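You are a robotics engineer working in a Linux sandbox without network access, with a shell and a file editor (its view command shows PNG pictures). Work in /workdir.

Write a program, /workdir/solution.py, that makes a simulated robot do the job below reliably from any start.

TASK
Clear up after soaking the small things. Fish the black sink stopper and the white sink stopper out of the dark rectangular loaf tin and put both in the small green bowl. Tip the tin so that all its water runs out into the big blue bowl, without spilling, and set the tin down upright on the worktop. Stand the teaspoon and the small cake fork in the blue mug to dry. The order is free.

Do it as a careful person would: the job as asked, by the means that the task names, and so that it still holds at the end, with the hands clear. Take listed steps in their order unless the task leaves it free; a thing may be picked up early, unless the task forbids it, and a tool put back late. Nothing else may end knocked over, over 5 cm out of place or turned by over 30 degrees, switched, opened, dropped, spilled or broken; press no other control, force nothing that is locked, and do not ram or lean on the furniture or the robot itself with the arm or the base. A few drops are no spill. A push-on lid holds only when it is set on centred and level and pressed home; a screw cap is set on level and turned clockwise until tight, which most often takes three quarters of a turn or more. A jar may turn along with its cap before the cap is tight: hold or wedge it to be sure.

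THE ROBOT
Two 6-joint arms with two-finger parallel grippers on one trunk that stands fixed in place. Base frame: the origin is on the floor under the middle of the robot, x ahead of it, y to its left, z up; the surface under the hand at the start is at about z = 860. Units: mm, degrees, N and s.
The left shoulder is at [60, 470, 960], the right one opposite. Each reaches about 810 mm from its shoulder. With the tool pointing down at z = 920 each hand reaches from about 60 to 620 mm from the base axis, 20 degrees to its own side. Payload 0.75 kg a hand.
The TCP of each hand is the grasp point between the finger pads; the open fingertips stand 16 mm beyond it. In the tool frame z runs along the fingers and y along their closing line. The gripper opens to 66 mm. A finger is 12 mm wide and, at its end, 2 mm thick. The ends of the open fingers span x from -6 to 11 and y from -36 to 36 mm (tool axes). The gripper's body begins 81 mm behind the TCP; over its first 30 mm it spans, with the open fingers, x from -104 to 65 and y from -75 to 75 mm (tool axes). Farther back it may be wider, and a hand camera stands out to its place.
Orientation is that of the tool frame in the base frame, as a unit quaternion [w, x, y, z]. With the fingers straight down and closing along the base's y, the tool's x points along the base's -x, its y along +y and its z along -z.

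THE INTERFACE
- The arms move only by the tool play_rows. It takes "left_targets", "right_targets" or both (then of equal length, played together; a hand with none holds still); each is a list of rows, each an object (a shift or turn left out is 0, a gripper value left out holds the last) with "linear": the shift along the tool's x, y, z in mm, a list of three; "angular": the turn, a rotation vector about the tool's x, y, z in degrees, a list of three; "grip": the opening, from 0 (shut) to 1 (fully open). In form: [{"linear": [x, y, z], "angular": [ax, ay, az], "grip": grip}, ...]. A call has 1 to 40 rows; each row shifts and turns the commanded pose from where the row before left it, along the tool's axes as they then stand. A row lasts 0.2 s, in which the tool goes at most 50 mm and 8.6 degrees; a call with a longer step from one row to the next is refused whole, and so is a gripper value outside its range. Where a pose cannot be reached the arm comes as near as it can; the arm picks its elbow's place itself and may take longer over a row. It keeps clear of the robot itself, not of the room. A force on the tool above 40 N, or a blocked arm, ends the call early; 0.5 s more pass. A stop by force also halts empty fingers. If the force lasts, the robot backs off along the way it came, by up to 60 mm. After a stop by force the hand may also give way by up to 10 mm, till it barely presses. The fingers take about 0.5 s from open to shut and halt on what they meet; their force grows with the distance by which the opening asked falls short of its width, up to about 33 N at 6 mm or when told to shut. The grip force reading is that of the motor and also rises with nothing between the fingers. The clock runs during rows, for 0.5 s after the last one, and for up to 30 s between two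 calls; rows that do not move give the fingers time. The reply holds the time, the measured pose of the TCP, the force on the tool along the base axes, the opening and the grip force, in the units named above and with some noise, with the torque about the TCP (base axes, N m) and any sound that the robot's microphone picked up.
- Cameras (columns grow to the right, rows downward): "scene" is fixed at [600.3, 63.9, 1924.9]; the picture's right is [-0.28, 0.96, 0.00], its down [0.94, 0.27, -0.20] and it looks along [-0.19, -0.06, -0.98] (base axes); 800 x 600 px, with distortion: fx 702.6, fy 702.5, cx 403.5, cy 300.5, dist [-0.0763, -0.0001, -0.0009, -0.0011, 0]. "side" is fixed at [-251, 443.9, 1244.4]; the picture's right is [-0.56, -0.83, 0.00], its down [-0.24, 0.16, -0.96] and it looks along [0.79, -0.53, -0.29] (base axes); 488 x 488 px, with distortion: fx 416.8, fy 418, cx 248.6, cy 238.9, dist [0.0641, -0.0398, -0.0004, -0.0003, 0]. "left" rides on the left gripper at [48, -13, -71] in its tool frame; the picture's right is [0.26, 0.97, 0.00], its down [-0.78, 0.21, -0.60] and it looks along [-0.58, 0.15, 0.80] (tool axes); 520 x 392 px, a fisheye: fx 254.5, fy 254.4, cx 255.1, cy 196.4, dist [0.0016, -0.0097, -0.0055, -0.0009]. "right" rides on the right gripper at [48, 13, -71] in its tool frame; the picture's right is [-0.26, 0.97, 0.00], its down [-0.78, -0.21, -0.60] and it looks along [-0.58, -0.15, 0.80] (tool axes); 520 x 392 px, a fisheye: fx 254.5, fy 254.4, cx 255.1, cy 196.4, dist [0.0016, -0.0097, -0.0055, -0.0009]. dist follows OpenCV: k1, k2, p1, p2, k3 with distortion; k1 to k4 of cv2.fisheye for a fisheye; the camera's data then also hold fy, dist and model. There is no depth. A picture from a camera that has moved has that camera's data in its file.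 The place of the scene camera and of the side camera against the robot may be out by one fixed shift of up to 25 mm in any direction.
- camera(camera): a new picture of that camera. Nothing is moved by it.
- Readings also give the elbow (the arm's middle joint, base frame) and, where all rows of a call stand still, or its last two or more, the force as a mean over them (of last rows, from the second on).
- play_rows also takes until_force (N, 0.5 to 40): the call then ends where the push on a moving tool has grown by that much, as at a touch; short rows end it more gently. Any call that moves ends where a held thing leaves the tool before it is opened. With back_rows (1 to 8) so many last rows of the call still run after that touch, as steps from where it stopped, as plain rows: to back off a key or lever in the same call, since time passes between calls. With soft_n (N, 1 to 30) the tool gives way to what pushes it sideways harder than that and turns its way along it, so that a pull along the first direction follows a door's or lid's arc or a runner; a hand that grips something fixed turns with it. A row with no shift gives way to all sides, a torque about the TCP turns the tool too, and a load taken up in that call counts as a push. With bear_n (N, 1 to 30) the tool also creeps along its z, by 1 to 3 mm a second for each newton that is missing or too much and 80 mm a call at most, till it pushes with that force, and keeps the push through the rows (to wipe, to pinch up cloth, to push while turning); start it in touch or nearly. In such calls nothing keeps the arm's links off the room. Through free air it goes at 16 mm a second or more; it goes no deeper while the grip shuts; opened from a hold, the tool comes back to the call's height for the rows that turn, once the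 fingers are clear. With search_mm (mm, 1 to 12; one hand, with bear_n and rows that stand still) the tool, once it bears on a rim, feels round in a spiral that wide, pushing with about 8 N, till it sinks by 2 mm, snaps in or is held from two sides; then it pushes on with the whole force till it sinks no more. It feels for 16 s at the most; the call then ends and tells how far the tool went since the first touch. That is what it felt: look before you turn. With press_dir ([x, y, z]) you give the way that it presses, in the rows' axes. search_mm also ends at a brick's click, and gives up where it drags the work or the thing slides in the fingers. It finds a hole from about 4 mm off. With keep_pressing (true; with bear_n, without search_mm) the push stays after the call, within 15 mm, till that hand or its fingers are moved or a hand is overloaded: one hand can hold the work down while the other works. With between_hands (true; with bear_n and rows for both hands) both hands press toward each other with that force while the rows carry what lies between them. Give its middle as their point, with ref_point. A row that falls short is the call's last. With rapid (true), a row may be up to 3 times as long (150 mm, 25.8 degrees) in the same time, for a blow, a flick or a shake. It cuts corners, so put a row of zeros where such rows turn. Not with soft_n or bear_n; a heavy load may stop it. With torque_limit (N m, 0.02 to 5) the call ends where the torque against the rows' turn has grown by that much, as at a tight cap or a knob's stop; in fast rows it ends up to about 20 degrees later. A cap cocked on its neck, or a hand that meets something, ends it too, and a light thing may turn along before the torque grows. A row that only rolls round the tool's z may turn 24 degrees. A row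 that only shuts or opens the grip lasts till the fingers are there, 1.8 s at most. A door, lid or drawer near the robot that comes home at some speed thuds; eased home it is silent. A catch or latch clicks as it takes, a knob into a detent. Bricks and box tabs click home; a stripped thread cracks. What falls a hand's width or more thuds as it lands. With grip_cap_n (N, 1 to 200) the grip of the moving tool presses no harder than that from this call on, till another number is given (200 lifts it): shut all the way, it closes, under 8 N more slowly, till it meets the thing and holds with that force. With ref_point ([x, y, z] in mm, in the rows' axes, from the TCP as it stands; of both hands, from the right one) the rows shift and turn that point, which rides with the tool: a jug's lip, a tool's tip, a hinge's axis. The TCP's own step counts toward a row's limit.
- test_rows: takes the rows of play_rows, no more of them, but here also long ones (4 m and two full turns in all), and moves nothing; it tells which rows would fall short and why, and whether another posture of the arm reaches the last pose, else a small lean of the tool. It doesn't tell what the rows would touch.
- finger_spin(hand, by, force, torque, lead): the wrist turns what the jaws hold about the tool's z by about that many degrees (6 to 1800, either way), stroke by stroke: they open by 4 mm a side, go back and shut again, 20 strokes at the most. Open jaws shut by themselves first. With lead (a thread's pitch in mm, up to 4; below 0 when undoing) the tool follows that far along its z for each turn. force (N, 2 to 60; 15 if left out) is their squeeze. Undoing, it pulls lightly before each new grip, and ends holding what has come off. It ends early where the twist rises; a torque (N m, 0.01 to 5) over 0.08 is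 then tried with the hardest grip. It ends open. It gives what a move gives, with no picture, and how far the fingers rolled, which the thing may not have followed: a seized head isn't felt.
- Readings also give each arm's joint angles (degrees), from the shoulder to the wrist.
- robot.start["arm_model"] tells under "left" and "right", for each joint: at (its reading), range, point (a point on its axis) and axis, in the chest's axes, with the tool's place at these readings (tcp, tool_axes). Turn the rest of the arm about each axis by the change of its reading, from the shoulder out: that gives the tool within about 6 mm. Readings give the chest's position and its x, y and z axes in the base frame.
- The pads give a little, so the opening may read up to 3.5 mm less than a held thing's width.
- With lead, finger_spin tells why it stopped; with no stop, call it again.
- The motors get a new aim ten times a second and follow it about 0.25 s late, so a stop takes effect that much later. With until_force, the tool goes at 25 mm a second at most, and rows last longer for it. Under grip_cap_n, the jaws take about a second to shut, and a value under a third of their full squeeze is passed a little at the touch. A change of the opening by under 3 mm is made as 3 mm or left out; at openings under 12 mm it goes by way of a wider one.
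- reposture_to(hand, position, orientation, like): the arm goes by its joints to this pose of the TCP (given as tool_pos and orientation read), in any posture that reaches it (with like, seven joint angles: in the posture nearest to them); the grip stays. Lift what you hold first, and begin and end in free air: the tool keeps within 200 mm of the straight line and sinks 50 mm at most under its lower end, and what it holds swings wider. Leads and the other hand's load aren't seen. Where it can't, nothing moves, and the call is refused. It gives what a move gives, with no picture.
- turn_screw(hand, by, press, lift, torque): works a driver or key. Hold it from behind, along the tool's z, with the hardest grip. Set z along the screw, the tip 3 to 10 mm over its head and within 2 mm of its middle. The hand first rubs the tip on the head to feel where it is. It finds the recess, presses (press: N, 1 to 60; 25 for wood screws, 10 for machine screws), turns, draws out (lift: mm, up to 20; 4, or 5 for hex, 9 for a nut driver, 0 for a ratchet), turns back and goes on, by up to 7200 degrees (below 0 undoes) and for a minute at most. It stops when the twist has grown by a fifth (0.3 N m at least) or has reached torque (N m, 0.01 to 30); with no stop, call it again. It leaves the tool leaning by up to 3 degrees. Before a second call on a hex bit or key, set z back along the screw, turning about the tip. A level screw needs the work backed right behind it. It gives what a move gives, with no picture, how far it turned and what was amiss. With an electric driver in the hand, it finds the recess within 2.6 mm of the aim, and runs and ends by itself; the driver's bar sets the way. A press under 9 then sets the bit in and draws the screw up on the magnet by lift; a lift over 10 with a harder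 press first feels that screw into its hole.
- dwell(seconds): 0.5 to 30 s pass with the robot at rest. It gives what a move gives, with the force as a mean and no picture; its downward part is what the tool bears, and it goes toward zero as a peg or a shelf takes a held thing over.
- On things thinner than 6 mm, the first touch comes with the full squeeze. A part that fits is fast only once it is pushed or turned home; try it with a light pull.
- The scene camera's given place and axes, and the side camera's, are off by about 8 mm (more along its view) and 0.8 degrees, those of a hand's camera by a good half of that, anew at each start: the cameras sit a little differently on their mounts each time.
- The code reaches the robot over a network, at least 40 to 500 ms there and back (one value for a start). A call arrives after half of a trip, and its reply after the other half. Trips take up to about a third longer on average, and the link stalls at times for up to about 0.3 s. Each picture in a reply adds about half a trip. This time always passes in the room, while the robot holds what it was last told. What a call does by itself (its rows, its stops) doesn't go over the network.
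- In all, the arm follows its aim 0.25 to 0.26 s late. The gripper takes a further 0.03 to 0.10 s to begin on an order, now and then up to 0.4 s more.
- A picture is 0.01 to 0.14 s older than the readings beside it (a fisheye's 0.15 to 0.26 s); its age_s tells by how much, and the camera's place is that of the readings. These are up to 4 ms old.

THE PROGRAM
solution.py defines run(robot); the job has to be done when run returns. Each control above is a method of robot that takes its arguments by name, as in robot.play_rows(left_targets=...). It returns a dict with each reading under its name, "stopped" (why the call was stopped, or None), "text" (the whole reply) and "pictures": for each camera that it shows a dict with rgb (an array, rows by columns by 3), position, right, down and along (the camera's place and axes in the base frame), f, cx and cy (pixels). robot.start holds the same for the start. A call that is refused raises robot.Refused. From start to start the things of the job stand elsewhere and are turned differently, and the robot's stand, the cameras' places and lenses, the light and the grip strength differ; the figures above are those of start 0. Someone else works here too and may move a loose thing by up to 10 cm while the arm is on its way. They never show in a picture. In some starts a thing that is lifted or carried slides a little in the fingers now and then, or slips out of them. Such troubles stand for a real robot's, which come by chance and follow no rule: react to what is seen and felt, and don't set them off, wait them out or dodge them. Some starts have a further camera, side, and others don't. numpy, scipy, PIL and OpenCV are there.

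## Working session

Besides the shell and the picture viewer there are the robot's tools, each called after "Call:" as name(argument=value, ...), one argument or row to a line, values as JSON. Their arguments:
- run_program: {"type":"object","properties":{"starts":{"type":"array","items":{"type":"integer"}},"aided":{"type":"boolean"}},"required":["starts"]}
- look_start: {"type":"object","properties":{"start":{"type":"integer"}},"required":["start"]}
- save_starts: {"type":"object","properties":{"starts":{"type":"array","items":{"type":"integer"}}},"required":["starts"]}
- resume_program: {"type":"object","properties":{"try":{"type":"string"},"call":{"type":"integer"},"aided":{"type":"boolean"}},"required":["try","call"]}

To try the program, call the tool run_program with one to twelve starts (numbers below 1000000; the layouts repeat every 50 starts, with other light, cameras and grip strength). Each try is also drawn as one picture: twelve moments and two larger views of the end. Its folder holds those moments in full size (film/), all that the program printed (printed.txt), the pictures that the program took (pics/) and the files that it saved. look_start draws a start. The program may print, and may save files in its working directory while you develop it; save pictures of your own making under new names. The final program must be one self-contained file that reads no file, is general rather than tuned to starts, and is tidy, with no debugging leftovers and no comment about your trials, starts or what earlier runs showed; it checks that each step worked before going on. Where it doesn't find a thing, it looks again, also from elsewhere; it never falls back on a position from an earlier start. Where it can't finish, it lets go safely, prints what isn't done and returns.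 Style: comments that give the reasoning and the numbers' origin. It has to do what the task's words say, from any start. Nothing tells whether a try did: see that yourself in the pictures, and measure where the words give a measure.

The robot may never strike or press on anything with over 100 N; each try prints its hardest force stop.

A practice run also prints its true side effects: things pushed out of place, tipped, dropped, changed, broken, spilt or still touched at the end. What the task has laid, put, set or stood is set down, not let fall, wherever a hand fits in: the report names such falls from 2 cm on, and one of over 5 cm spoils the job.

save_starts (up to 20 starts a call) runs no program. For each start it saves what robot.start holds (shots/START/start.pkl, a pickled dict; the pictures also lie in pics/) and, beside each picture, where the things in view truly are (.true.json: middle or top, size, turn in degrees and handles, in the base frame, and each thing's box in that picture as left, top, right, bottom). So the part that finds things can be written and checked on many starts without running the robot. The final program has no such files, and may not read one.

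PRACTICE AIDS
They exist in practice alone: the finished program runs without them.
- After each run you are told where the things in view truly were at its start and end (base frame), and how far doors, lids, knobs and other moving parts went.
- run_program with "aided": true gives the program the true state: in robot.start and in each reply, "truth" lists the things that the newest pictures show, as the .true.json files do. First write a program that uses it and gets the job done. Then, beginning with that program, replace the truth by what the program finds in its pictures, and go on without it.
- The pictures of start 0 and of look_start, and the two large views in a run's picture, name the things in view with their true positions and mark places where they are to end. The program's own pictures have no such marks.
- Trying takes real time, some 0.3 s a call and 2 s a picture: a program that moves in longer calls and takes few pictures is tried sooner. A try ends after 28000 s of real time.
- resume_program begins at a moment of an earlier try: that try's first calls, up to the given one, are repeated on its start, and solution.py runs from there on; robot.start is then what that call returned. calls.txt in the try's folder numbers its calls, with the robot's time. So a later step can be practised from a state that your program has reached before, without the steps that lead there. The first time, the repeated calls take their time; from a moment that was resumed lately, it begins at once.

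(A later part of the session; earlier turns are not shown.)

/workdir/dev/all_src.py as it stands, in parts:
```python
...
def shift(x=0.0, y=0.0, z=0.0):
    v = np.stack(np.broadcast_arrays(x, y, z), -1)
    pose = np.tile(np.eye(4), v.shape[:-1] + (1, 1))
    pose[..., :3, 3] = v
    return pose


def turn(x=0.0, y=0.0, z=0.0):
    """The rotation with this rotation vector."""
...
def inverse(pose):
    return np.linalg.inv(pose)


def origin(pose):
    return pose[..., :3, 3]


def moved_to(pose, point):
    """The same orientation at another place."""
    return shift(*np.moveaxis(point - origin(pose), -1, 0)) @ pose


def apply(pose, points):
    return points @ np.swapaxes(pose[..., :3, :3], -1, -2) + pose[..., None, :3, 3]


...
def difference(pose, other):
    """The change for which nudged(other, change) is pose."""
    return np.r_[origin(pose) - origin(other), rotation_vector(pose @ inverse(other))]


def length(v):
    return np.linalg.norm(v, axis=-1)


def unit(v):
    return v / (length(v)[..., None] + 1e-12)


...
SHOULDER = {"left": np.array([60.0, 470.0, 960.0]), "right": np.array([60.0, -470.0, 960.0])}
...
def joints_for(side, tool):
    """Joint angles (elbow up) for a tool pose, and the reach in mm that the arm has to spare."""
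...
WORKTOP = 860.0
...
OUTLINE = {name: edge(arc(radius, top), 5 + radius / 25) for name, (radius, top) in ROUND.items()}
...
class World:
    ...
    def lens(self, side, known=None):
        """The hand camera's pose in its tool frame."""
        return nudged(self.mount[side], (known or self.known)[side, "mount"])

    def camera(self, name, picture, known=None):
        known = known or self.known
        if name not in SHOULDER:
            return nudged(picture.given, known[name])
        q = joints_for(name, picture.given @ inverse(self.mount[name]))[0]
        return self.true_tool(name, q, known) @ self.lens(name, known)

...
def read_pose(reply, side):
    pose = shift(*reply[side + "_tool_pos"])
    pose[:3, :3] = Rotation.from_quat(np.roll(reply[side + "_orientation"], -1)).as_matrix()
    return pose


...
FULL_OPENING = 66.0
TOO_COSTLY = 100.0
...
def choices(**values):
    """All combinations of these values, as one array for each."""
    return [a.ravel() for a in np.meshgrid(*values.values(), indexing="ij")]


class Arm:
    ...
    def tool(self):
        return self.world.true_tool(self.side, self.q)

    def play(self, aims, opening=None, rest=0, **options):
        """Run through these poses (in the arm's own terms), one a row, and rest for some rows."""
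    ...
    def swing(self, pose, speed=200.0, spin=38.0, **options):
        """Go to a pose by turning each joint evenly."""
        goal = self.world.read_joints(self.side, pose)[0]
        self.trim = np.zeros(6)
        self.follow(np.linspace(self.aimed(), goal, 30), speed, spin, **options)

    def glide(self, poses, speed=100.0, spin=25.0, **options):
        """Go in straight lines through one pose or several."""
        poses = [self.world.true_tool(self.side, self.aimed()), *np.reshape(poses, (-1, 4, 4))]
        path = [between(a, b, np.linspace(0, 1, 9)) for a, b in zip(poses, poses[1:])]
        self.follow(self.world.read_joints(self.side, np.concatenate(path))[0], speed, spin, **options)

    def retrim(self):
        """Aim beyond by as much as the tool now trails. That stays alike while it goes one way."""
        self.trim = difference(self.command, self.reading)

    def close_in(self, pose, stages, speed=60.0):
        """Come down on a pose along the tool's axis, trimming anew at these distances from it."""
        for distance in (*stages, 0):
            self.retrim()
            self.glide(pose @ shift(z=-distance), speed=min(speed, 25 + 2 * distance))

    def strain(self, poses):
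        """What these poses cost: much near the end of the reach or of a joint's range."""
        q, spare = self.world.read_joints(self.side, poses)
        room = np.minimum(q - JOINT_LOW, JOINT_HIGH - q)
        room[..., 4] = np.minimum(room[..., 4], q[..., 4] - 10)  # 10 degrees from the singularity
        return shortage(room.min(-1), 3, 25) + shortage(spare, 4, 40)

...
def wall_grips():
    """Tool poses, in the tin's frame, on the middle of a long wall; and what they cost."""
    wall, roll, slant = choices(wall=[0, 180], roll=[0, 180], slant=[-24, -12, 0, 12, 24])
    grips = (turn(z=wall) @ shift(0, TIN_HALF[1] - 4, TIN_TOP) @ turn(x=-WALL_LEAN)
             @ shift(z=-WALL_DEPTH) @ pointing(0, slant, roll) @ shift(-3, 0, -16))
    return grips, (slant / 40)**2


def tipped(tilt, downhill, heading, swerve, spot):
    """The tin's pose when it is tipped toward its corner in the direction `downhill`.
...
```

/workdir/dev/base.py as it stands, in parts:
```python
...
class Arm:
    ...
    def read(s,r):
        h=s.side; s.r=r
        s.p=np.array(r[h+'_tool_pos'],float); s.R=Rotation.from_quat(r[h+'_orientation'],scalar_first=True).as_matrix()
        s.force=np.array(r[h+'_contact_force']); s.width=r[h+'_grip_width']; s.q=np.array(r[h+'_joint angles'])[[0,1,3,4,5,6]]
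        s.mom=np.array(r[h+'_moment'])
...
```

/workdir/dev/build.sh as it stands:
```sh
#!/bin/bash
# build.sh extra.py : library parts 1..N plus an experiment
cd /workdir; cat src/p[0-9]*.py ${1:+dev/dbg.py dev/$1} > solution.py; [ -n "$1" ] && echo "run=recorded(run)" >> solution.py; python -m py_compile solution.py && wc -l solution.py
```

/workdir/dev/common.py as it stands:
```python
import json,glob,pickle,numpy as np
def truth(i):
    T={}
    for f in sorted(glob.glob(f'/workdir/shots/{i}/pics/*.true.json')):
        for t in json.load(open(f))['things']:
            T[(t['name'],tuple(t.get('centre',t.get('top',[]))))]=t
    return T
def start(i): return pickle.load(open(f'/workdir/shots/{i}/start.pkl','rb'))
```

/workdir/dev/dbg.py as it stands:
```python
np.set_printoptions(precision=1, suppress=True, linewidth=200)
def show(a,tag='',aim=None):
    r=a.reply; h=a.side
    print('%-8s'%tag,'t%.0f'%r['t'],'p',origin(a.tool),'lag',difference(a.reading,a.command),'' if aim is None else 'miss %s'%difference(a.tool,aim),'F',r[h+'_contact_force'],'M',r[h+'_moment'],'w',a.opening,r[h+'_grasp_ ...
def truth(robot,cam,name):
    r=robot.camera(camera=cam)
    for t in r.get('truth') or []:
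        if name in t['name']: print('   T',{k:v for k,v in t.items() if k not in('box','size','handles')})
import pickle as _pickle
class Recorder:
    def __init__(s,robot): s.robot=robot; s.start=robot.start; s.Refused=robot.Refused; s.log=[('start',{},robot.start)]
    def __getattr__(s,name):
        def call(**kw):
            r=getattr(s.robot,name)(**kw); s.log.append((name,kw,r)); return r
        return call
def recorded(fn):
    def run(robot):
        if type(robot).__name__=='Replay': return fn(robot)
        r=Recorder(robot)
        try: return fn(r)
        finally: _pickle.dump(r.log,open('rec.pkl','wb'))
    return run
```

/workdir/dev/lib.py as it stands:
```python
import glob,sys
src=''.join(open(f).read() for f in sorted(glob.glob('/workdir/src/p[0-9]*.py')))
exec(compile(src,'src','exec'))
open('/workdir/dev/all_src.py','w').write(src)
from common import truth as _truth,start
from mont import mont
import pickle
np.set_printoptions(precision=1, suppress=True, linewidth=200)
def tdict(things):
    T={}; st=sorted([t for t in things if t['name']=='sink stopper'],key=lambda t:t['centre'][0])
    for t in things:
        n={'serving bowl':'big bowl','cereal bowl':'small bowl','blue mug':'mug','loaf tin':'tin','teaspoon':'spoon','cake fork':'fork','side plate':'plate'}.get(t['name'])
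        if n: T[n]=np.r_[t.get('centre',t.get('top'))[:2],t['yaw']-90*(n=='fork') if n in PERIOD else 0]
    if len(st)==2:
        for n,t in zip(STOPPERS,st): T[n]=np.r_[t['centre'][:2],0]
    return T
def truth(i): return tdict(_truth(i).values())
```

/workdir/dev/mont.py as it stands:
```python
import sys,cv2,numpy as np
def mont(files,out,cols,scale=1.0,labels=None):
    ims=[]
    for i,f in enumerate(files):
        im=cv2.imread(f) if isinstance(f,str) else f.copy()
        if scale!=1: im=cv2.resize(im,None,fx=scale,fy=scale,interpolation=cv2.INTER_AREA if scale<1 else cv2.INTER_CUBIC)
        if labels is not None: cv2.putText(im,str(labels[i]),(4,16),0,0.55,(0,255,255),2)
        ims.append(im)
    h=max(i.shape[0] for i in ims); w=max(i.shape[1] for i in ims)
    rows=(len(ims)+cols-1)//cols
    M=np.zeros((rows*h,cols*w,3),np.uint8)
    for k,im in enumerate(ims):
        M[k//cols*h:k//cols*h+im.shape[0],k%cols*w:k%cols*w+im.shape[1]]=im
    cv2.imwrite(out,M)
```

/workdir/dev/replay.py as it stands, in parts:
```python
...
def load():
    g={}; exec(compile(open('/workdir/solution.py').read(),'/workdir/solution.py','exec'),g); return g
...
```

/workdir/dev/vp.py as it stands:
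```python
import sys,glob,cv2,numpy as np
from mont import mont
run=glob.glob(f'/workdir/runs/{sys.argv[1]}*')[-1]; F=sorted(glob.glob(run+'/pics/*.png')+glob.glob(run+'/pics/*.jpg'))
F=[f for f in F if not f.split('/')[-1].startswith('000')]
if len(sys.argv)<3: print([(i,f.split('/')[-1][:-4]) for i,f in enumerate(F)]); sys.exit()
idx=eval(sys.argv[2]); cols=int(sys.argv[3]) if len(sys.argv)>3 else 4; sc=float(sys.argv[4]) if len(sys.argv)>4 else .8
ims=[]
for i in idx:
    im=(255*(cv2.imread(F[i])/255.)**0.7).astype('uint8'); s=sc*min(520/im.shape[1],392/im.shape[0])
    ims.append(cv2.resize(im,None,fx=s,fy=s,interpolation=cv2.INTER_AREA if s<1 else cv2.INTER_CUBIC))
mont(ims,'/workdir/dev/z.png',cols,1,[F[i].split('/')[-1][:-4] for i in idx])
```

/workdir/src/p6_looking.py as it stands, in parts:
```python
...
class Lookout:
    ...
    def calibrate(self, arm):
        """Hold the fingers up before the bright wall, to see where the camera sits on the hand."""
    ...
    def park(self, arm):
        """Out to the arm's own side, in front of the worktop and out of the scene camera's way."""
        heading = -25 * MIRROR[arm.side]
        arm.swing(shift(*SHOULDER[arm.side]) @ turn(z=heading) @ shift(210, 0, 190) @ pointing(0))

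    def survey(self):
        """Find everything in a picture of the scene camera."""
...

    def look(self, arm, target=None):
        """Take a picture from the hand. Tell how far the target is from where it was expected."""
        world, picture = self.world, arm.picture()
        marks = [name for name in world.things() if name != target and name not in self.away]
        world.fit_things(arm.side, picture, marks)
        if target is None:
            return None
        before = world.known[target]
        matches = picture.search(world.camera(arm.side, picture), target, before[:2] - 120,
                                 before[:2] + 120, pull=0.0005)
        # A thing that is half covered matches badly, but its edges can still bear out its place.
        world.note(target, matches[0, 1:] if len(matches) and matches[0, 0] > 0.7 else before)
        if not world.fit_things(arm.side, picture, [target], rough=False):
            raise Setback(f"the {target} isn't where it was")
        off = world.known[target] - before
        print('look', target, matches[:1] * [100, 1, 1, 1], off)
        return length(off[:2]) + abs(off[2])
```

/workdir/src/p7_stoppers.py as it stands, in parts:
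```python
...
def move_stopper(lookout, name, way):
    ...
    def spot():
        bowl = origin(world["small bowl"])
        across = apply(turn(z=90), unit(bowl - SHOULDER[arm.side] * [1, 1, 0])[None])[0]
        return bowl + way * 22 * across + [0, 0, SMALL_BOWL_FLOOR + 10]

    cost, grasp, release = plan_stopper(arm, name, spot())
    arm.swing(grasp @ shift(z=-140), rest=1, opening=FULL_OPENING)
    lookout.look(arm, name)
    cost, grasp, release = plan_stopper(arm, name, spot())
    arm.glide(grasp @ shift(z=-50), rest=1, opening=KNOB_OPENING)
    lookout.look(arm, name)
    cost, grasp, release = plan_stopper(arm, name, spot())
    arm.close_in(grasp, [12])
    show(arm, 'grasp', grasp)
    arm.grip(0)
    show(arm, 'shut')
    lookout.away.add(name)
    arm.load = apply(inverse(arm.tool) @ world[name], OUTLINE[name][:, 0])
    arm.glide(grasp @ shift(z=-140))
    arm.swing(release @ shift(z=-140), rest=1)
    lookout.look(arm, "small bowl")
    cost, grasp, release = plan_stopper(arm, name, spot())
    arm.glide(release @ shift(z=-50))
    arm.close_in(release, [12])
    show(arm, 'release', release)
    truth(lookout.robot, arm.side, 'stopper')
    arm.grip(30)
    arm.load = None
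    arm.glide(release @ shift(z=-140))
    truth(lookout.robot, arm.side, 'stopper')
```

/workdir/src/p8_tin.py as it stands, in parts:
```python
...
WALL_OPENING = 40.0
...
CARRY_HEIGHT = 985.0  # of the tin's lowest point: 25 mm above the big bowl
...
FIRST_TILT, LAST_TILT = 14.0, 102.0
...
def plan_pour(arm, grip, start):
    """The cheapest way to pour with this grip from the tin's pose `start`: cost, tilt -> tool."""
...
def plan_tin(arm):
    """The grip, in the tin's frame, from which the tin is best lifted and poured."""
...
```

```bash
cd /workdir/src
cat >> p8_tin.py <<'E'
def empty_tin(lookout):
    world, arm = lookout.world, lookout.arms["left"]
    cost, grip = plan_tin(arm)
    grasp = world["tin"] @ grip
    arm.swing(lookout.viewpoint(arm, "tin", grasp), rest=1, opening=FULL_OPENING)
    lookout.look(arm, "tin")
    grasp = world["tin"] @ grip
    arm.glide(grasp @ shift(z=-75), rest=1, opening=WALL_OPENING)
    lookout.look(arm, "tin")
    grasp = world["tin"] @ grip
    arm.close_in(grasp, [45, 12])
    show(arm, 'grasp', grasp)
    arm.grip(0)
    show(arm, 'shut'); truth(lookout.robot, 'left', 'loaf')
    lookout.away.add("tin")
    aside = shift(*(12 * unit(origin(world["tin"]) - origin(world["big bowl"]))))
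    arm.glide([shift(z=30) @ grasp, aside @ shift(z=80) @ grasp], speed=50)
    arm.retrim()
    lifted = aside @ shift(z=CARRY_HEIGHT - WORKTOP) @ grasp
    arm.glide(lifted, speed=50)
    show(arm, 'lifted', lifted); truth(lookout.robot, 'scene', 'loaf')
    cost, pour = plan_pour(arm, grip, lifted @ inverse(grip))
    print(cost, arm.note, arm.note2)
    arm.retrim()
    arm.glide(pour(FIRST_TILT), speed=60, spin=12)
    show(arm, 'first', pour(FIRST_TILT)); truth(lookout.robot, 'scene', 'loaf')
    for first, last, spin in ((FIRST_TILT, 26, 6), (26, 40, 5), (40, 58, 6), (58, 80, 10), (80, LAST_TILT, 14)):
        arm.retrim()
        arm.glide(pour(np.linspace(first, last, 4)[1:]), speed=60, spin=spin)
        show(arm, 'tilt %d' % last, pour(last)); truth(lookout.robot, 'side', 'loaf')
        print('   want', origin(pour(last) @ inverse(grip) @ shift(z=895)))
    arm.play([], rest=15)
    truth(lookout.robot, 'scene', 'loaf')
    arm.glide(pour(np.linspace(LAST_TILT, FIRST_TILT, 9)[1:]), speed=120, spin=30)
    show(arm, 'back', pour(FIRST_TILT))
    arm.retrim()
    arm.glide(lifted)
    truth(lookout.robot, 'scene', 'loaf')
    arm.retrim()
    arm.glide(aside @ shift(z=50) @ grasp, speed=60)
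    arm.retrim()
    arm.glide(aside @ shift(z=20) @ grasp, speed=40)
    show(arm, 'near', aside @ shift(z=20) @ grasp); truth(lookout.robot, 'left', 'loaf')
    arm.retrim()
    arm.glide(aside @ shift(z=-6) @ grasp, speed=20)
    show(arm, 'down', aside @ grasp); truth(lookout.robot, 'left', 'loaf')
    arm.grip(WALL_OPENING)
    show(arm, 'open', aside @ grasp)
    arm.glide(aside @ grasp @ shift(z=-110))
    truth(lookout.robot, 'left', 'loaf')


E
python - <<'E'
s=open('p6_looking.py').read()
s=s.replace('''    def look(self''','''    def viewpoint(self, arm, name, grasp):
        """A pose like `grasp`, well above the vessels, from which the camera sees all of a thing."""
        thing = apply(self.world[name], OUTLINE[name][:, 0])
        middle = thing.mean(0)
        ahead, aside, back, tip = choices(ahead=np.arange(-90, 91, 30), aside=[-40, 0, 40],
                                          back=[140, 180, 220], tip=[-30, -15, 0, 15, 30])
        poses = moved_to(grasp, middle) @ turn(y=tip) @ shift(ahead, aside, -back)
        x, y, z = np.moveaxis(apply(inverse(poses @ self.world.lens(arm.side)), thing), -1, 0)
        # The camera's view is clear from 42 to 12 degrees above its axis, and between the fingers.
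        up, sideways = np.degrees(np.arctan2(-y, z)), np.degrees(np.arctan2(np.abs(x), z))
        hidden = (up > 40) | (sideways > 40) | ((up < 14) & (sideways > 14)) | (up < -20)
        away = poses @ inverse(grasp @ shift(z=-140))
        cost = (arm.strain(poses) + 6 * hidden.mean(-1) + (tip / 60)**2
                + (length(origin(poses) - origin(grasp @ shift(z=-140))) / 150)**2
                + TOO_COSTLY * (origin(poses)[:, 2] < 1010))
        return poses[np.argmin(cost)]

    def look(self''').replace("        away = poses @ inverse(grasp @ shift(z=-140))\n","")
open('p6_looking.py','w').write(s)
s=open('p7_stoppers.py').read()
s=s.replace("    show(arm, 'grasp', grasp)\n","").replace("    show(arm, 'shut')\n","").replace("    show(arm, 'release', release)\n","").replace("    truth(lookout.robot, arm.side, 'stopper')\n","").replace("SMALL_BOWL_FLOOR + 10","SMALL_BOWL_FLOOR + 6")
open('p7_stoppers.py','w').write(s)
E
cat > /workdir/dev/e3.py <<'E'
def run(robot):
    K=Lookout(robot); W=K.world; a=K.arms['left']
    for arm in K.arms.values(): K.calibrate(arm); K.park(arm)
    K.survey()
    move_stopper(K,'black stopper',1); move_stopper(K,'white stopper',-1)
    empty_tin(K); K.park(a)
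E
cd ../dev; sed -i "s/print('   T',{k:v for k,v in t.items() if k not in('box','size','handles')})/print('   T',*[v for k,v in t.items() if k not in('box','size','handles','name')])/" dbg.py; ./build.sh e3.py
```

```text
993 solution.py
```

Call:
run_program(
  starts=[0],
  aided=true,
)

```text
start 0: the program ran to its end; ended at 155 s after 75 calls; force stops 0; side effects: none; picture: runs/012_start0/film.png
truly, at the start (base frame, mm): sink stopper middle [480.0, 330.0, 877.0], turned -90.0 degrees; cereal bowl middle [364.0, 133.0, 894.0], turned 78.0 degrees; sink stopper middle [580.0, 330.0, 877.0], turned -90.0 degrees; loaf tin middle [530.0, 330.0, 895.0], turned 0.0 degrees; serving bowl middle [595.0, 120.0, 910.0], turned -90.0 degrees; dark worktop top [660.0, 100.0, 860.0], turned -90.0 degrees; teaspoon middle [420.0, -183.0, 867.0], turned -72.0 degrees; blue mug top [550.0, -60.0, 867.0], turned 0.0 degrees; cake fork middle [490.0, -289.0, 863.0], turned 0.0 degrees; tumbler middle [430.0, -650.0, 906.0], turned -90.0 degrees
truly, at the end (base frame, mm): sink stopper middle [379.0, 145.0, 884.0], turned -133.0 degrees; cereal bowl middle [364.0, 133.0, 894.0], turned 78.0 degrees; sink stopper middle [346.0, 119.0, 889.0], turned -140.0 degrees; loaf tin middle [531.0, 340.0, 895.0], turned 2.0 degrees; serving bowl middle [595.0, 120.0, 910.0], turned -90.0 degrees; dark worktop top [660.0, 100.0, 860.0], turned -90.0 degrees; teaspoon middle [420.0, -183.0, 867.0], turned -72.0 degrees; blue mug top [550.0, -60.0, 867.0], turned 0.0 degrees; cake fork middle [490.0, -289.0, 863.0], turned 0.0 degrees; tumbler middle [430.0, -650.0, 906.0], turned -90.0 degrees
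truly, parts that move: kitchen scale tare button slides from 0 (shut) to 2 (open) mm: -0 at the start, -0 to -0 on the way, -0 at the end; toaster browning dial turns from 0 (shut) to 250 (open) degrees: 100 at the start, 100 to 100 on the way, 100 at the end; right base cupboard door turns from 0 (shut) to 108 (open) degrees: 0 at the start, 0 to 0 on the way, 0 at the end; toaster cancel button slides from 0 (shut) to 2 (open) mm: -0 at the start, -0 to -0 on the way, -0 at the end; kettle lid turns from 0 (shut) to 82 (open) degrees: -0 at the start, -0 to -0 on the way, -0 at the end; kettle switch turns from 0 (shut) to 14 (open) degrees: 0 at the start, 0 to 0 on the way, 0 at the end
4] w 4.9 32.9
   T [531.0, 344.0, 1018.0] 1.0 1 [981.0, 1055.0]
0.33780041840142605 (np.int64(30), np.float64(0.0), np.int64(30), np.int64(0)) 4
first    t105 p [ 447.8  109.9 1076.8] lag [ 0.1  4.2 -6.3  1.3  0.5 -0.2] miss [-1.5  3.  19.   1.1 -2.8  0.5] F [-15.6, 16.6, -15.6] M [0.16, -0.3, 0.02] w 4.9 33.8
   T [450.0, 55.0, 1065.0] 0.0 10 [1006.0, 1125.0]
tilt 26  t109 p [ 453.2   96.8 1072.8] lag [-0.5  2.2 -6.3  1.3  0.4 -0.5] miss [-0.7 -1.9  0.1 -0.  -0.1 -0.3] F [-21.3, 15.4, -15.3] M [0.2, -0.33, 0.12] w 4.9 33.7
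   T [457.0, 41.0, 1068.0] 2.0 25 [977.0, 1160.0]
   want [ 458.1   40.8 1068.6]
tilt 40  t114 p [ 465.3   94.3 1085.8] lag [ 0.7  2.9 -5.6  1.2  0.4 -0.2] miss [ 1.3  0.7  0.7 -0.1 -0.   0.3] F [-3.8, 1.4, -2.1] M [0.62, 0.21, -0.08] w 4.9 33.1
   T [474.0, 38.0, 1088.0] 4.0 39 [972.0, 1204.0]
   want [ 473.1   36.1 1088.2]
tilt 58  t118 p [ 482.4   93.8 1093.4] lag [ 0.6  1.8 -4.4  1.3  0.2 -0.2] miss [-0.2 -1.2  1.1  0.1 -0.1  0.1] F [-3.6, 2.1, -1.6] M [0.6, 0.14, -0.19] w 4.9 33.1
   T [498.0, 40.0, 1105.0] 0.0 57 [967.0, 1242.0]
   want [ 499.3   40.4 1104.4]
tilt 80  t122 p [ 508.   107.9 1097.7] lag [ 0.6  1.  -3.   1.   0.2 -0.3] miss [-0.  -0.7  1.5 -0.3 -0.1 -0.2] F [2.9, -1.8, 2.2] M [0.44, 0.03, 0.08] w 4.6 33.2
   T [534.0, 61.0, 1119.0] -19.0 79 [974.0, 1264.0]
   want [ 535.7   62.  1117.5]
tilt 102 t126 p [ 530.3  133.1 1101.9] lag [ 0.5  1.4 -3.5  1.   0.6 -0.5] miss [-0.   0.4 -0.5 -0.   0.5 -0.2] F [0.3, -0.3, 1.3] M [0.36, 0.13, -0.26] w 4.9 33.4
   T [568.0, 95.0, 1126.0] -41.0 97 [982.0, 1270.0]
   want [ 568.4   98.3 1130. ]
   T [574.0, 96.0, 1112.0] -2.0 82 [968.0, 1256.0]
back     t134 p [ 454.3  106.4 1037.3] lag [  5.6   0.5 -23.7   2.    2.4   0.3] miss [  5.   -0.5 -20.6   1.    2.3   0.6] F [20.9, -17.7, 2.4] M [0.4, 0.42, 0.0] w 4.6 33.0
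   T [541.0, 344.0, 1034.0] 7.0 22 [952.0, 1116.0]
near     t144 p [521.8 395.6 933.1] lag [ 0.9  1.   2.9 -0.6  0.1  0. ] miss [ 1.5 -0.9  1.5 -0.1 -0.1  0.6] F [-3.7, 1.1, 3.6] M [0.17, 0.59, -0.09] w 4.6 33.3
   T [539.0, 342.0, 919.0] 5.0 13 [856.0, 982.0]
down     t147 p [523.7 394.6 909.7] lag [ 4.3 -1.   7.1 -0.6 -0.4  0.3] miss [ 3.4 -1.9 -1.9 -0.  -0.4  0.3] F [4.1, -0.7, 7.5] M [0.13, 0.72, 0.01] w 4.6 32.9
   T [531.0, 340.0, 895.0] 2.0 0 [860.0, 931.0]
open     t150 p [523.7 394.2 909.7] lag [ 4.3 -1.4  7.1 -0.8 -0.6 -0. ] miss [ 3.4 -2.3 -1.8 -0.2 -0.6 -0. ] F [-3.5, -0.9, -1.4] M [0.1, -0.26, 0.11] w 40.3 0.0
   T [531.0, 340.0, 895.0] 2.0 0 [860.0, 930.0]
```

```bash
cd /workdir/dev; python vp.py 012 | cut -c200-; python vp.py 012 "[9,11,13,14,16,18,19,20,21]" 3 1.1
```

```text
1_left'), (12, '065_scene'), (13, '068_scene'), (14, '070_side'), (15, '073_side'), (16, '075_side'), (17, '078_side'), (18, '080_side'), (19, '083_scene'), (20, '087_scene'), (21, '090_left'), (22, '093_left'), (23, '096_left')]
```

View /workdir/dev/z.png

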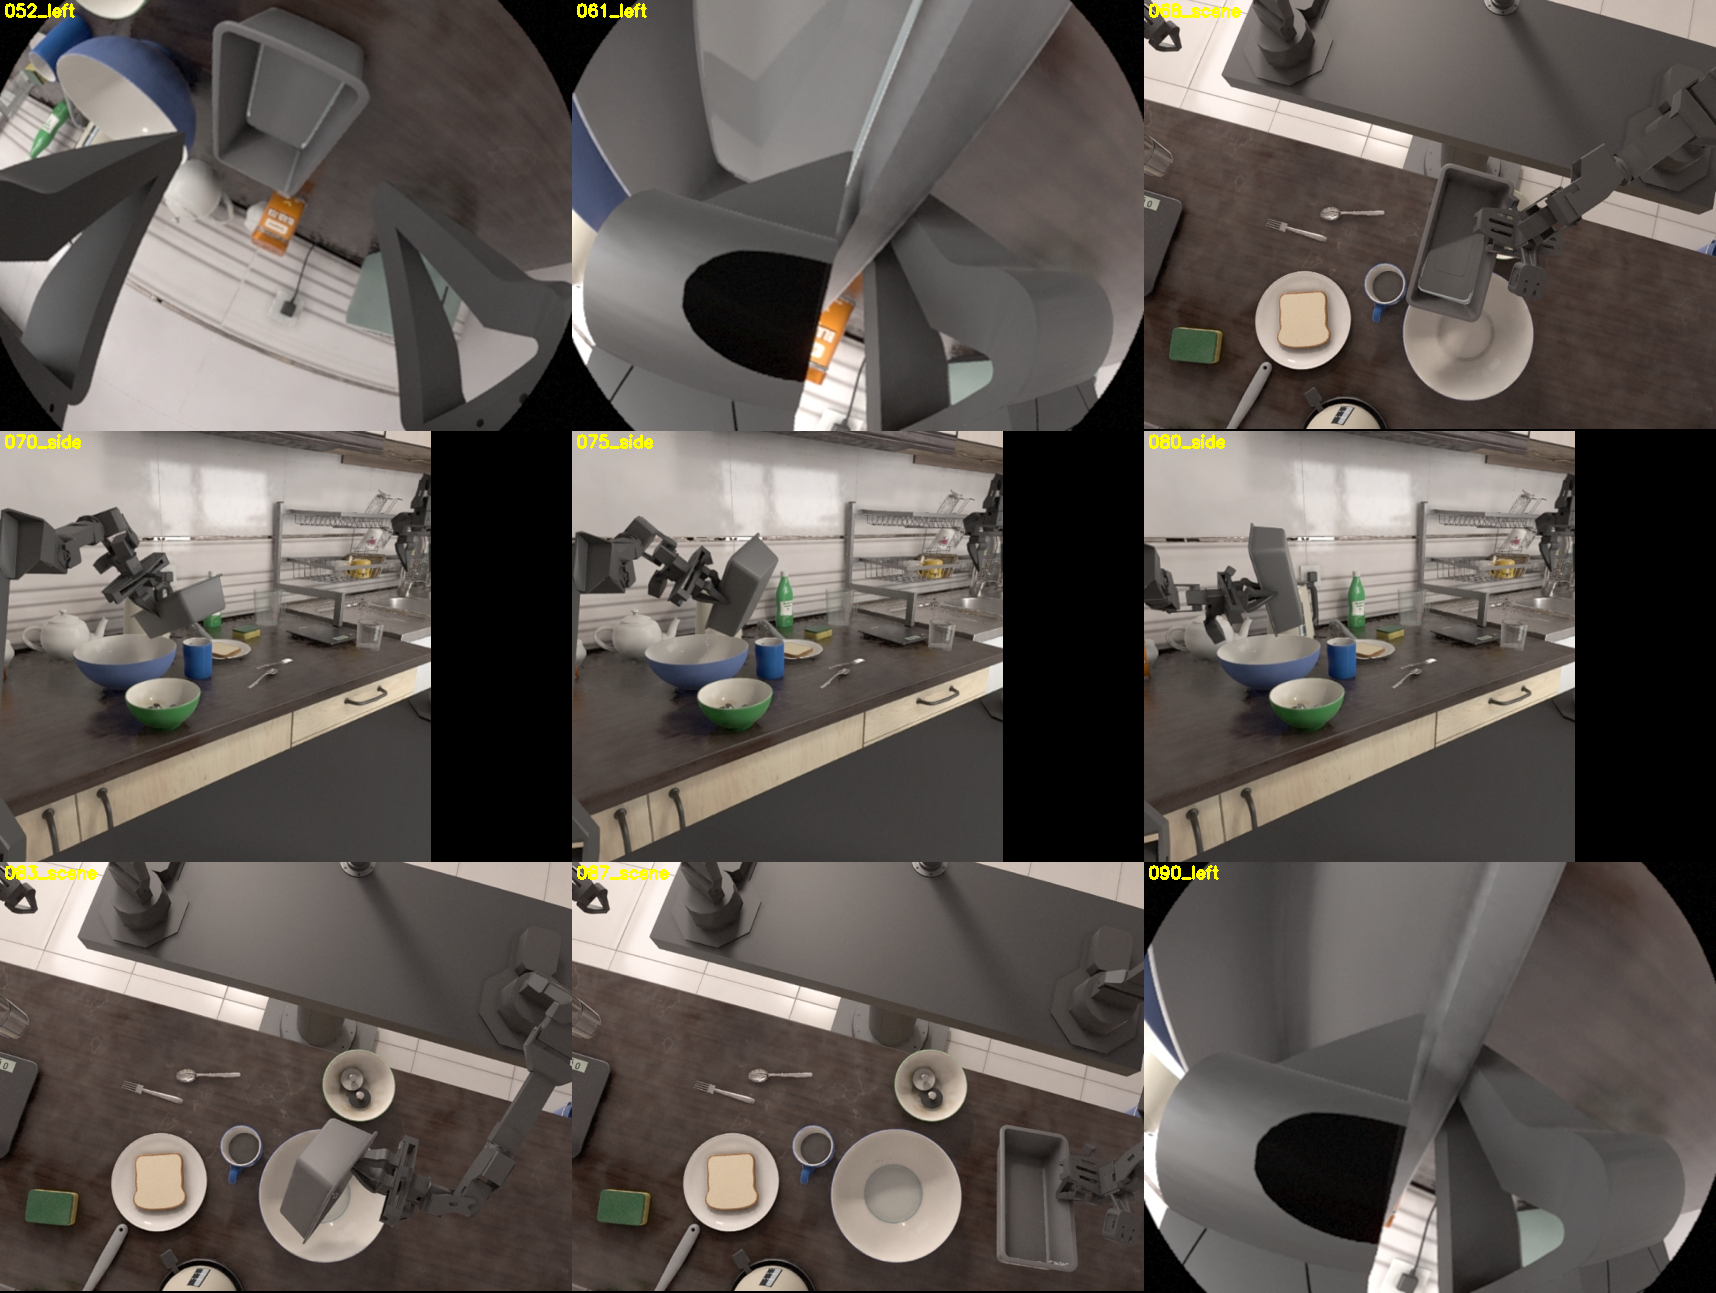

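```bash
cd /workdir/dev; cat > e4.py <<'E'
def tin_truth(robot):
    for cam in ('scene','side'):
        t=[t for t in robot.camera(camera=cam)['truth'] if t['name']=='loaf tin']
        if t: return t[0]
def trial(K,lean,depth,downhill):
    global WALL_LEAN,WALL_DEPTH
    WALL_LEAN,WALL_DEPTH=lean,depth
    world,arm,robot=K.world,K.arms['left'],K.robot
    grip=wall_grips()[0][3]; K.away.discard('tin')
    grasp=world['tin']@grip
    arm.swing(K.viewpoint(arm,'tin',grasp),rest=1,opening=66); K.look(arm,'tin'); grasp=world['tin']@grip
    arm.glide(grasp@shift(z=-75),rest=1,opening=40); arm.close_in(grasp,[45,12]); arm.grip(0); K.away.add('tin')
    def rep():
        t=tin_truth(robot); P=arm.tool@inverse(grip); return '%+.0f'%(t['tilt']-np.degrees(np.arccos(P[2,2])))
    out=['w',arm.opening,rep()]
    arm.glide(shift(z=80)@grasp,speed=50); arm.retrim(); lifted=shift(z=135)@grasp; arm.glide(lifted,speed=50); out+=['up',rep()]
    spot=origin(world['big bowl'])+[-20,20,0]; f=lambda t:shift(z=10)@tipped(t,np.array(downhill),downhill-10,20,spot)@grip
    arm.glide(f(14),speed=80)
    for a,b in ((14,60),(60,85),(85,105)):
        arm.retrim(); arm.glide(f(np.linspace(a,b,4)[1:]),spin=12); out+=[b,rep()]; arm.play([],rest=15); out+=[rep()]
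    arm.glide(f(np.linspace(105,14,9)[1:]),spin=30); arm.retrim(); arm.glide(lifted); out+=['back',rep()]
    arm.retrim(); arm.glide(shift(z=40)@grasp,speed=60); arm.retrim(); arm.glide(shift(z=-6)@grasp,speed=25); arm.grip(40); arm.glide(grasp@shift(z=-110))
    print('TRIAL',lean,depth,downhill,*out)
def run(robot):
    K=Lookout(robot); W=K.world; a=K.arms['left']
    for arm in K.arms.values(): K.calibrate(arm); K.park(arm)
    K.survey()
    move_stopper(K,'black stopper',1); move_stopper(K,'white stopper',-1)
    for v in [(16,35,30),(16,35,30),(16,35,-30),(10,35,30),(22,22,30),(12,22,30),(14,50,30),(14,50,-30)]: trial(K,*v)
E
sed -i "s/^        print('look'.*//; s/^            print('mount'.*//" ../src/p6_looking.py; ./build.sh e4.py
```

```text
1016 solution.py
```

Call:
run_program(
  starts=[0,13],
  aided=true,
)

```text
start 0: the program crashed; ended at 279 s after 132 calls; force stops 1, the hardest at 40 N; side effects: loaf tin was dropped, not set down; picture: runs/013_start0/film.png
truly, at the start (base frame, mm): sink stopper middle [480.0, 330.0, 877.0], turned -90.0 degrees; cereal bowl middle [364.0, 133.0, 894.0], turned 78.0 degrees; sink stopper middle [580.0, 330.0, 877.0], turned -90.0 degrees; loaf tin middle [530.0, 330.0, 895.0], turned 0.0 degrees; serving bowl middle [595.0, 120.0, 910.0], turned -90.0 degrees; dark worktop top [660.0, 100.0, 860.0], turned -90.0 degrees; teaspoon middle [420.0, -183.0, 867.0], turned -72.0 degrees; blue mug top [550.0, -60.0, 867.0], turned 0.0 degrees; cake fork middle [490.0, -289.0, 863.0], turned 0.0 degrees; tumbler middle [430.0, -650.0, 906.0], turned -90.0 degrees
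truly, at the end (base frame, mm): sink stopper middle [381.0, 143.0, 884.0], turned -136.0 degrees; cereal bowl middle [366.0, 132.0, 894.0], turned 74.0 degrees; sink stopper middle [348.0, 120.0, 889.0], turned -144.0 degrees; loaf tin middle [495.0, 301.0, 895.0], turned 16.0 degrees; serving bowl middle [606.0, 112.0, 910.0], turned -96.0 degrees; dark worktop top [660.0, 100.0, 860.0], turned -90.0 degrees; teaspoon middle [420.0, -183.0, 867.0], turned -72.0 degrees; blue mug top [550.0, -60.0, 867.0], turned 0.0 degrees; cake fork middle [490.0, -289.0, 863.0], turned 0.0 degrees; toaster browning dial middle [662.0, 700.0, 898.0], turned to 100.0 degrees (shut 0.0, open 250.0); tumbler middle [430.0, -650.0, 906.0], turned -90.0 degrees; toaster cancel button middle [665.0, 760.0, 898.0], slid to -0.0 (shut 0.0, open 2.0); left base cupboard door middle [357.0, 595.0, 488.0], turned to 0.0 degrees (shut 0.0, open 108.0); toaster middle [802.0, 730.0, 955.0], turned -90.0 degrees
truly, parts that move: kitchen scale tare button slides from 0 (shut) to 2 (open) mm: -0 at the start, -0 to -0 on the way, -0 at the end; toaster browning dial turns from 0 (shut) to 250 (open) degrees: 100 at the start, 100 to 100 on the way, 100 at the end; right base cupboard door turns from 0 (shut) to 108 (open) degrees: 0 at the start, 0 to 0 on the way, 0 at the end; toaster cancel button slides from 0 (shut) to 2 (open) mm: -0 at the start, -0 to -0 on the way, -0 at the end; kettle lid turns from 0 (shut) to 82 (open) degrees: -0 at the start, -0 to -0 on the way, -0 at the end; left base cupboard door turns from 0 (shut) to 108 (open) degrees: 0 at the start, 0 to 0 on the way, 0 at the end
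TRIAL 16 35 30 w 4.6 -0 up +1 60 -1 -1 85 -1 -1 105 -2 -1 back +0
TRIAL 16 35 30 w 4.2 -0 up +1 60 -1 -1 85 -1 -1 105 -1 -1 back -0
TRIAL 16 35 -30 w 4.2 -0 up -0 60 -1 -0 85 -5 -5 105 -6 -6 back +7
Traceback (most recent call last):
  File "solution.py", line 984, in run
    try: return fn(r)
                ~~^^^
  File "solution.py", line 1015, in run
    for v in [(16,35,30),(16,35,30),(16,35,-30),(10,35,30),(22,22,30),(12,22,30),(14,50,30),(14,50,-30)]: trial(K,*v)
                                                                                                          ~~~~~^^^^^^
  File "solution.py", line 997, in trial
    arm.swing(K.viewpoint(arm,'tin',grasp),rest=1,opening=66); K.look(arm,'tin'); grasp=world['tin']@grip
    ~~~~~~~~~^^^^^^^^^^^^^^^^^^^^^^^^^^^^^^^^^^^^^^^^^^^^^^^^
  File "solution.py", line 650, in swing
    self.follow(np.linspace(self.aimed(), goal, 30), speed, spin, **options)
    ~~~~~~~~~~~^^^^^^^^^^^^^^^^^^^^^^^^^^^^^^^^^^^^^^^^^^^^^^^^^^^^^^^^^^^^^
  File "solution.py", line 640, in follow
    self.play([nudged(path[i], steps[i] * (a - i)) for i, a in zip(index, at)], **options)
    ~~~~~~~~~^^^^^^^^^^^^^^^^^^^^^^^^^^^^^^^^^^^^^^^^^^^^^^^^^^^^^^^^^^^^^^^^^^^^^^^^^^^^^
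  File "solution.py", line 626, in play
    raise Setback(f"the {self.side} arm stopped: {reply['stopped']}")
<run_path>.Setback: the left arm stopped: stopped in row 14 (left hand): the force on the tool passed its limit at 40 N (the readings are from after the stop); the commanded pose is now the measured one

start 13: the program crashed; ended at 271 s after 134 calls; force stops 0; side effects: loaf tin tipped; loaf tin is still touched; loaf tin was dropped, not set down; picture: runs/013_start13/film.png
truly, at the start (base frame, mm): sink stopper middle [480.0, 380.0, 877.0], turned -90.0 degrees; cereal bowl middle [355.0, 191.0, 894.0], turned -16.0 degrees; sink stopper middle [580.0, 380.0, 877.0], turned -90.0 degrees; loaf tin middle [530.0, 380.0, 895.0], turned 0.0 degrees; serving bowl middle [595.0, 170.0, 910.0], turned -90.0 degrees; dark worktop top [660.0, 150.0, 860.0], turned -90.0 degrees; teaspoon middle [411.0, -75.0, 867.0], turned 30.0 degrees; blue mug top [550.0, -10.0, 867.0], turned 0.0 degrees; cake fork middle [490.0, -239.0, 863.0], turned 0.0 degrees; tumbler middle [430.0, -600.0, 906.0], turned -90.0 degrees; kitchen scale tare button middle [524.0, -635.0, 879.0], slid to -0.0 (shut 0.0, open 2.0); kitchen scale middle [610.0, -580.0, 869.0], turned -90.0 degrees
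truly, at the end (base frame, mm): sink stopper middle [370.0, 205.0, 885.0], turned 138.0 degrees; cereal bowl middle [355.0, 191.0, 894.0], turned -15.0 degrees; sink stopper middle [338.0, 177.0, 888.0], turned -137.0 degrees; loaf tin middle [500.0, 610.0, 895.0], turned 6.0 degrees; serving bowl middle [596.0, 170.0, 910.0], turned -88.0 degrees; dark worktop top [660.0, 150.0, 860.0], turned -90.0 degrees; teaspoon middle [411.0, -75.0, 867.0], turned 30.0 degrees; blue mug top [550.0, -10.0, 867.0], turned 0.0 degrees; cake fork middle [490.0, -239.0, 863.0], turned 0.0 degrees; lid middle [845.0, 460.0, 967.0], turned -82.0 degrees; tea tin middle [845.0, 460.0, 916.0], turned -82.0 degrees; tumbler middle [430.0, -600.0, 906.0], turned -90.0 degrees; sugar bowl lid middle [950.0, 430.0, 936.0], turned -90.0 degrees; sugar bowl middle [950.0, 430.0, 892.0], turned -90.0 degrees; toaster middle [802.0, 780.0, 955.0], turned -90.0 degrees; teapot lid middle [921.0, 243.0, 989.0], turned 70.0 degrees
truly, parts that move: kitchen scale tare button slides from 0 (shut) to 2 (open) mm: -0 at the start, -0 to -0 on the way, -0 at the end; toaster browning dial turns from 0 (shut) to 250 (open) degrees: 100 at the start, 100 to 100 on the way, 100 at the end; toaster lever slides from 0 (shut) to 76 (open) mm: -0 at the start, -0 to -0 on the way, -0 at the end; kettle lid turns from 0 (shut) to 82 (open) degrees: -0 at the start, -0 to -0 on the way, -0 at the end
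TRIAL 16 35 30 w 4.7 -0 up +2 60 -1 -1 85 -2 -4 105 -9 -9 back +10
TRIAL 16 35 30 w 4.5 -0 up +1 60 -1 -1 85 -1 -1 105 -2 -2 back +3
TRIAL 16 35 -30 w 4.5 -0 up +2 60 -1 -1 85 -1 -1 105 -1 -1 back +1
Traceback (most recent call last):
  File "solution.py", line 984, in run
    try: return fn(r)
                ~~^^^
  File "solution.py", line 1015, in run
    for v in [(16,35,30),(16,35,30),(16,35,-30),(10,35,30),(22,22,30),(12,22,30),(14,50,30),(14,50,-30)]: trial(K,*v)
                                                                                                          ~~~~~^^^^^^
  File "solution.py", line 997, in trial
    arm.swing(K.viewpoint(arm,'tin',grasp),rest=1,opening=66); K.look(arm,'tin'); grasp=world['tin']@grip
                                                               ~~~~~~^^^^^^^^^^^
  File "solution.py", line 777, in look
    raise Setback(f"the {target} isn't where it was")
<run_path>.Setback: the tin isn't where it was
```

```bash
cd /workdir/dev; python - <<'E'
import pickle,numpy as np
for run in ('013_start0','013_start13'):
    L=pickle.load(open(f'/workdir/runs/{run}/rec.pkl','rb'))
    for i in range(len(L)-10,len(L)):
        n,k,r=L[i]; t=[(t['centre'],t['yaw'],t['tilt']) for t in (r.get('truth') or []) if t['name']=='loaf tin']
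        if n=='camera': print(i,k,t)
        else: print(i,len(k['left_targets']),k['left_targets'][0].get('grip'),r['left_tool_pos'],r['left_contact_force'],r['left_grip_width'],r['left_joint angles'],t)
E
python vp.py 013_start13 "[-4,-2,-1]" 3 1.0
```

```text
123 {'camera': 'scene'} [([403.0, 233.0, 1027.0], 6.0, 39)]
124 19 None [423.4, 312.0, 1136.6] [0.8, -1.2, 4.6] 4.2 [10.5, -23.4, 0.0, 118.9, 48.5, 36.6, -41.1] [([421.0, 258.0, 1138.0], -12.0, 55)]
125 14 None [473.3, 340.0, 1260.0] [-12.7, 1.6, -17.0] 4.2 [12.2, 22.0, 0.0, 18.7, 13.1, 118.2, 23.1] [([477.0, 286.0, 1246.0], 0.0, 12)]
126 {'camera': 'scene'} [([477.0, 286.0, 1246.0], 0.0, 12)]
127 30 None [473.6, 340.1, 1260.1] [-13.0, 2.4, -15.8] 4.2 [12.2, 22.3, 0.0, 18.1, 13.1, 118.5, 23.3] [([478.0, 286.0, 1246.0], 0.0, 12)]
128 40 None [473.6, 340.1, 1260.2] [-12.1, 1.6, -14.9] 4.2 [12.2, 22.3, 0.0, 18.0, 13.1, 118.5, 23.3] [([478.0, 286.0, 1246.0], 0.0, 12)]
129 36 None [473.3, 340.1, 1260.8] [-7.6, 2.8, -7.3] 4.2 [12.3, 24.0, 0.0, 14.4, 13.1, 120.5, 23.6] [([477.0, 286.0, 1246.0], 0.0, 12)]
130 2 0.6060606060606061 [472.5, 340.0, 1263.6] [-5.8, 1.4, -3.3] 40.3 [12.4, 24.2, 0.0, 13.6, 13.1, 120.6, 24.4] [([495.0, 301.0, 895.0], 16.0, 0)]
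131 9 None [499.8, 409.8, 1161.6] [22.1, -1.8, 12.8] 40.3 [1.2, 8.1, 0.0, 62.9, 14.9, 92.1, 7.7] [([495.0, 301.0, 895.0], 16.0, 0)]
132 23 1.0 [370.2, 585.0, 911.2] [3.3, 6.2, 3.0] 66.1 [-52.8, 34.5, 0.0, 115.3, 65.7, 102.4, -126.7] [([495.0, 301.0, 895.0], 16.0, 0)]
125 17 None [479.5, 393.7, 1301.8] [-7.3, 0.1, -10.3] 4.5 [-1.0, 20.8, 0.0, 14.7, 27.6, 115.0, 20.2] [([490.0, 334.0, 1289.0], 2.0, 16)]
126 {'camera': 'scene'} [([490.0, 334.0, 1289.0], 2.0, 16)]
127 33 None [478.6, 393.7, 1302.4] [-6.4, 0.6, -7.5] 4.5 [-1.0, 21.2, 0.0, 13.7, 27.7, 115.6, 20.5] [([489.0, 334.0, 1290.0], 2.0, 16)]
128 40 None [475.9, 393.7, 1303.8] [-5.5, 0.5, -4.3] 4.5 [-1.0, 21.3, 0.0, 12.9, 27.9, 116.2, 20.9] [([487.0, 334.0, 1292.0], 2.0, 16)]
129 40 None [475.8, 393.6, 1303.9] [-2.2, 1.4, -3.2] 4.5 [-1.0, 21.4, 0.0, 12.7, 27.9, 116.3, 20.9] [([487.0, 334.0, 1292.0], 2.0, 16)]
130 3 None [475.3, 393.4, 1303.7] [2.9, 0.7, -1.1] 4.5 [-1.0, 21.5, 0.0, 12.4, 28.0, 116.6, 21.3] [([486.0, 334.0, 1291.0], 2.0, 16)]
131 2 0.6060606060606061 [479.4, 392.0, 1298.4] [13.3, 0.5, 10.4] 39.4 [-0.9, 20.2, 0.0, 16.6, 27.8, 114.6, 20.8] [([502.0, 610.0, 895.0], 7.0, 180)]
132 9 None [491.6, 391.6, 1295.4] [-8.3, 0.2, -5.8] 39.4 [-0.8, 22.3, 0.0, 14.2, 27.6, 113.5, 20.2] [([502.0, 610.0, 895.0], 7.0, 180)]
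133 36 1.0 [601.4, 468.1, 965.3] [-4.2, -1.6, 3.8] 65.5 [-17.3, 69.1, 0.0, 14.4, 66.8, 117.4, 80.2] [([500.0, 610.0, 895.0], 6.0, 180)]
134 {'camera': 'left'} [([500.0, 610.0, 895.0], 6.0, 180)]
```

View /workdir/dev/z.png

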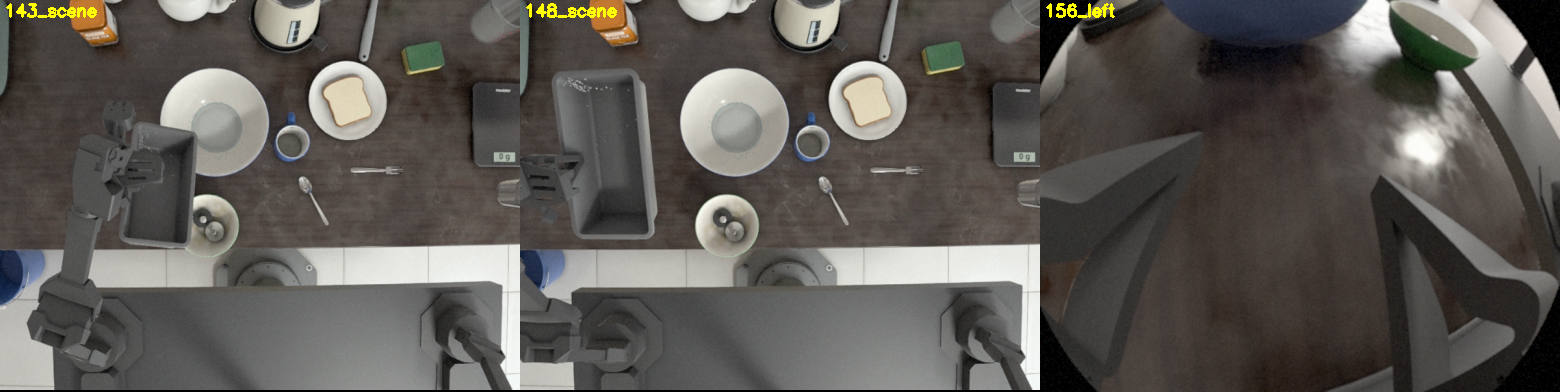

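```bash
cd /workdir/dev; cat > calls.py <<'E'
from lib import *
run=glob.glob(f'/workdir/runs/{sys.argv[1]}*')[-1]; L=pickle.load(open(run+'/rec.pkl','rb')); a,b=int(sys.argv[2]),int(sys.argv[3]); name=sys.argv[4] if len(sys.argv)>4 else '###'
cmd={s:read_pose(L[0][2],s) for s in SHOULDER}
for i,(n,k,r) in enumerate(L):
    t=[(t['centre'],t['yaw'],t['tilt']) for t in (r.get('truth') or []) if name in t['name'] and 'centre' in t]
    if n!='play_rows':
        if a<=i<=b: print(i,n,k,*t)
        continue
    for s in SHOULDER:
        if s+'_targets' not in k: continue
        for row in k[s+'_targets']: cmd[s]=cmd[s]@shift(*row.get('linear',[0,0,0]))@turn(*row.get('angular',[0,0,0]))
        R=read_pose(r,s)
        if a<=i<=b: print(i,s[0],'t%.0f'%r['t'],'n',len(k[s+'_targets']),origin(R),'lag',difference(R,cmd[s]),'q',joints_for(s,R)[0].round(),'w',r[s+'_grip_width'],'F',np.round(r[s+'_contact_force']),*t,r['stopped'] or '')
        if r['stopped']: cmd[s]=R
E
python calls.py 013_start13 113 126
```

```text
113 camera {'camera': 'scene'}
114 l t242 n 15 [ 451.3  322.8 1130.9] lag [ 32.5  11.8   5.2 -16.3 -24.2  -4.9] q [ 18.  26.  40.   7. 126.  21.] w 4.5 F [-21.   7. -16.] 
115 camera {'camera': 'scene'}
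116 l t243 n 28 [ 451.3  322.7 1130.9] lag [ 79.9  25.9  27.  -44.1 -74.2 -15.3] q [ 18.  26.  40.   7. 126.  21.] w 4.5 F [-4.  3. -4.] 
117 camera {'camera': 'scene'}
118 l t247 n 15 [ 451.3  322.4 1130.4] lag [ 79.9  25.6  26.5 -44.1 -74.2 -15.3] q [ 18.  26.  41.   7. 125.  21.] w 4.5 F [-4.  1. -3.] 
119 camera {'camera': 'scene'}
120 l t249 n 37 [ 450.1  321.6 1127.7] lag [ 119.8   42.    36.8  -76.4 -143.8  -30.7] q [ 18.  26.  41.   7. 126.  21.] w 4.5 F [-1.  1. -2.] 
121 camera {'camera': 'scene'}
122 l t252 n 15 [ 449.8  321.5 1127.2] lag [ 119.5   41.9   36.3  -76.5 -143.5  -30.7] q [ 18.  26.  41.   7. 126.  21.] w 4.5 F [-3.  1. -3.] 
123 camera {'camera': 'scene'}
124 l t257 n 19 [ 450.4  353.5 1179.9] lag [  78.3   42.8  122.   -76.9 -143.1  -32.5] q [ -6. -19. 118.  84.  51. -76.] w 4.5 F [ 1. -3.  3.] 
125 l t260 n 17 [ 479.5  393.7 1301.8] lag [ 29.4  -3.9 371.7  84.6 153.2  38.8] q [ -1.  20.  15.  27. 115.  20.] w 4.5 F [ -7.   0. -10.] 
126 camera {'camera': 'scene'}
```

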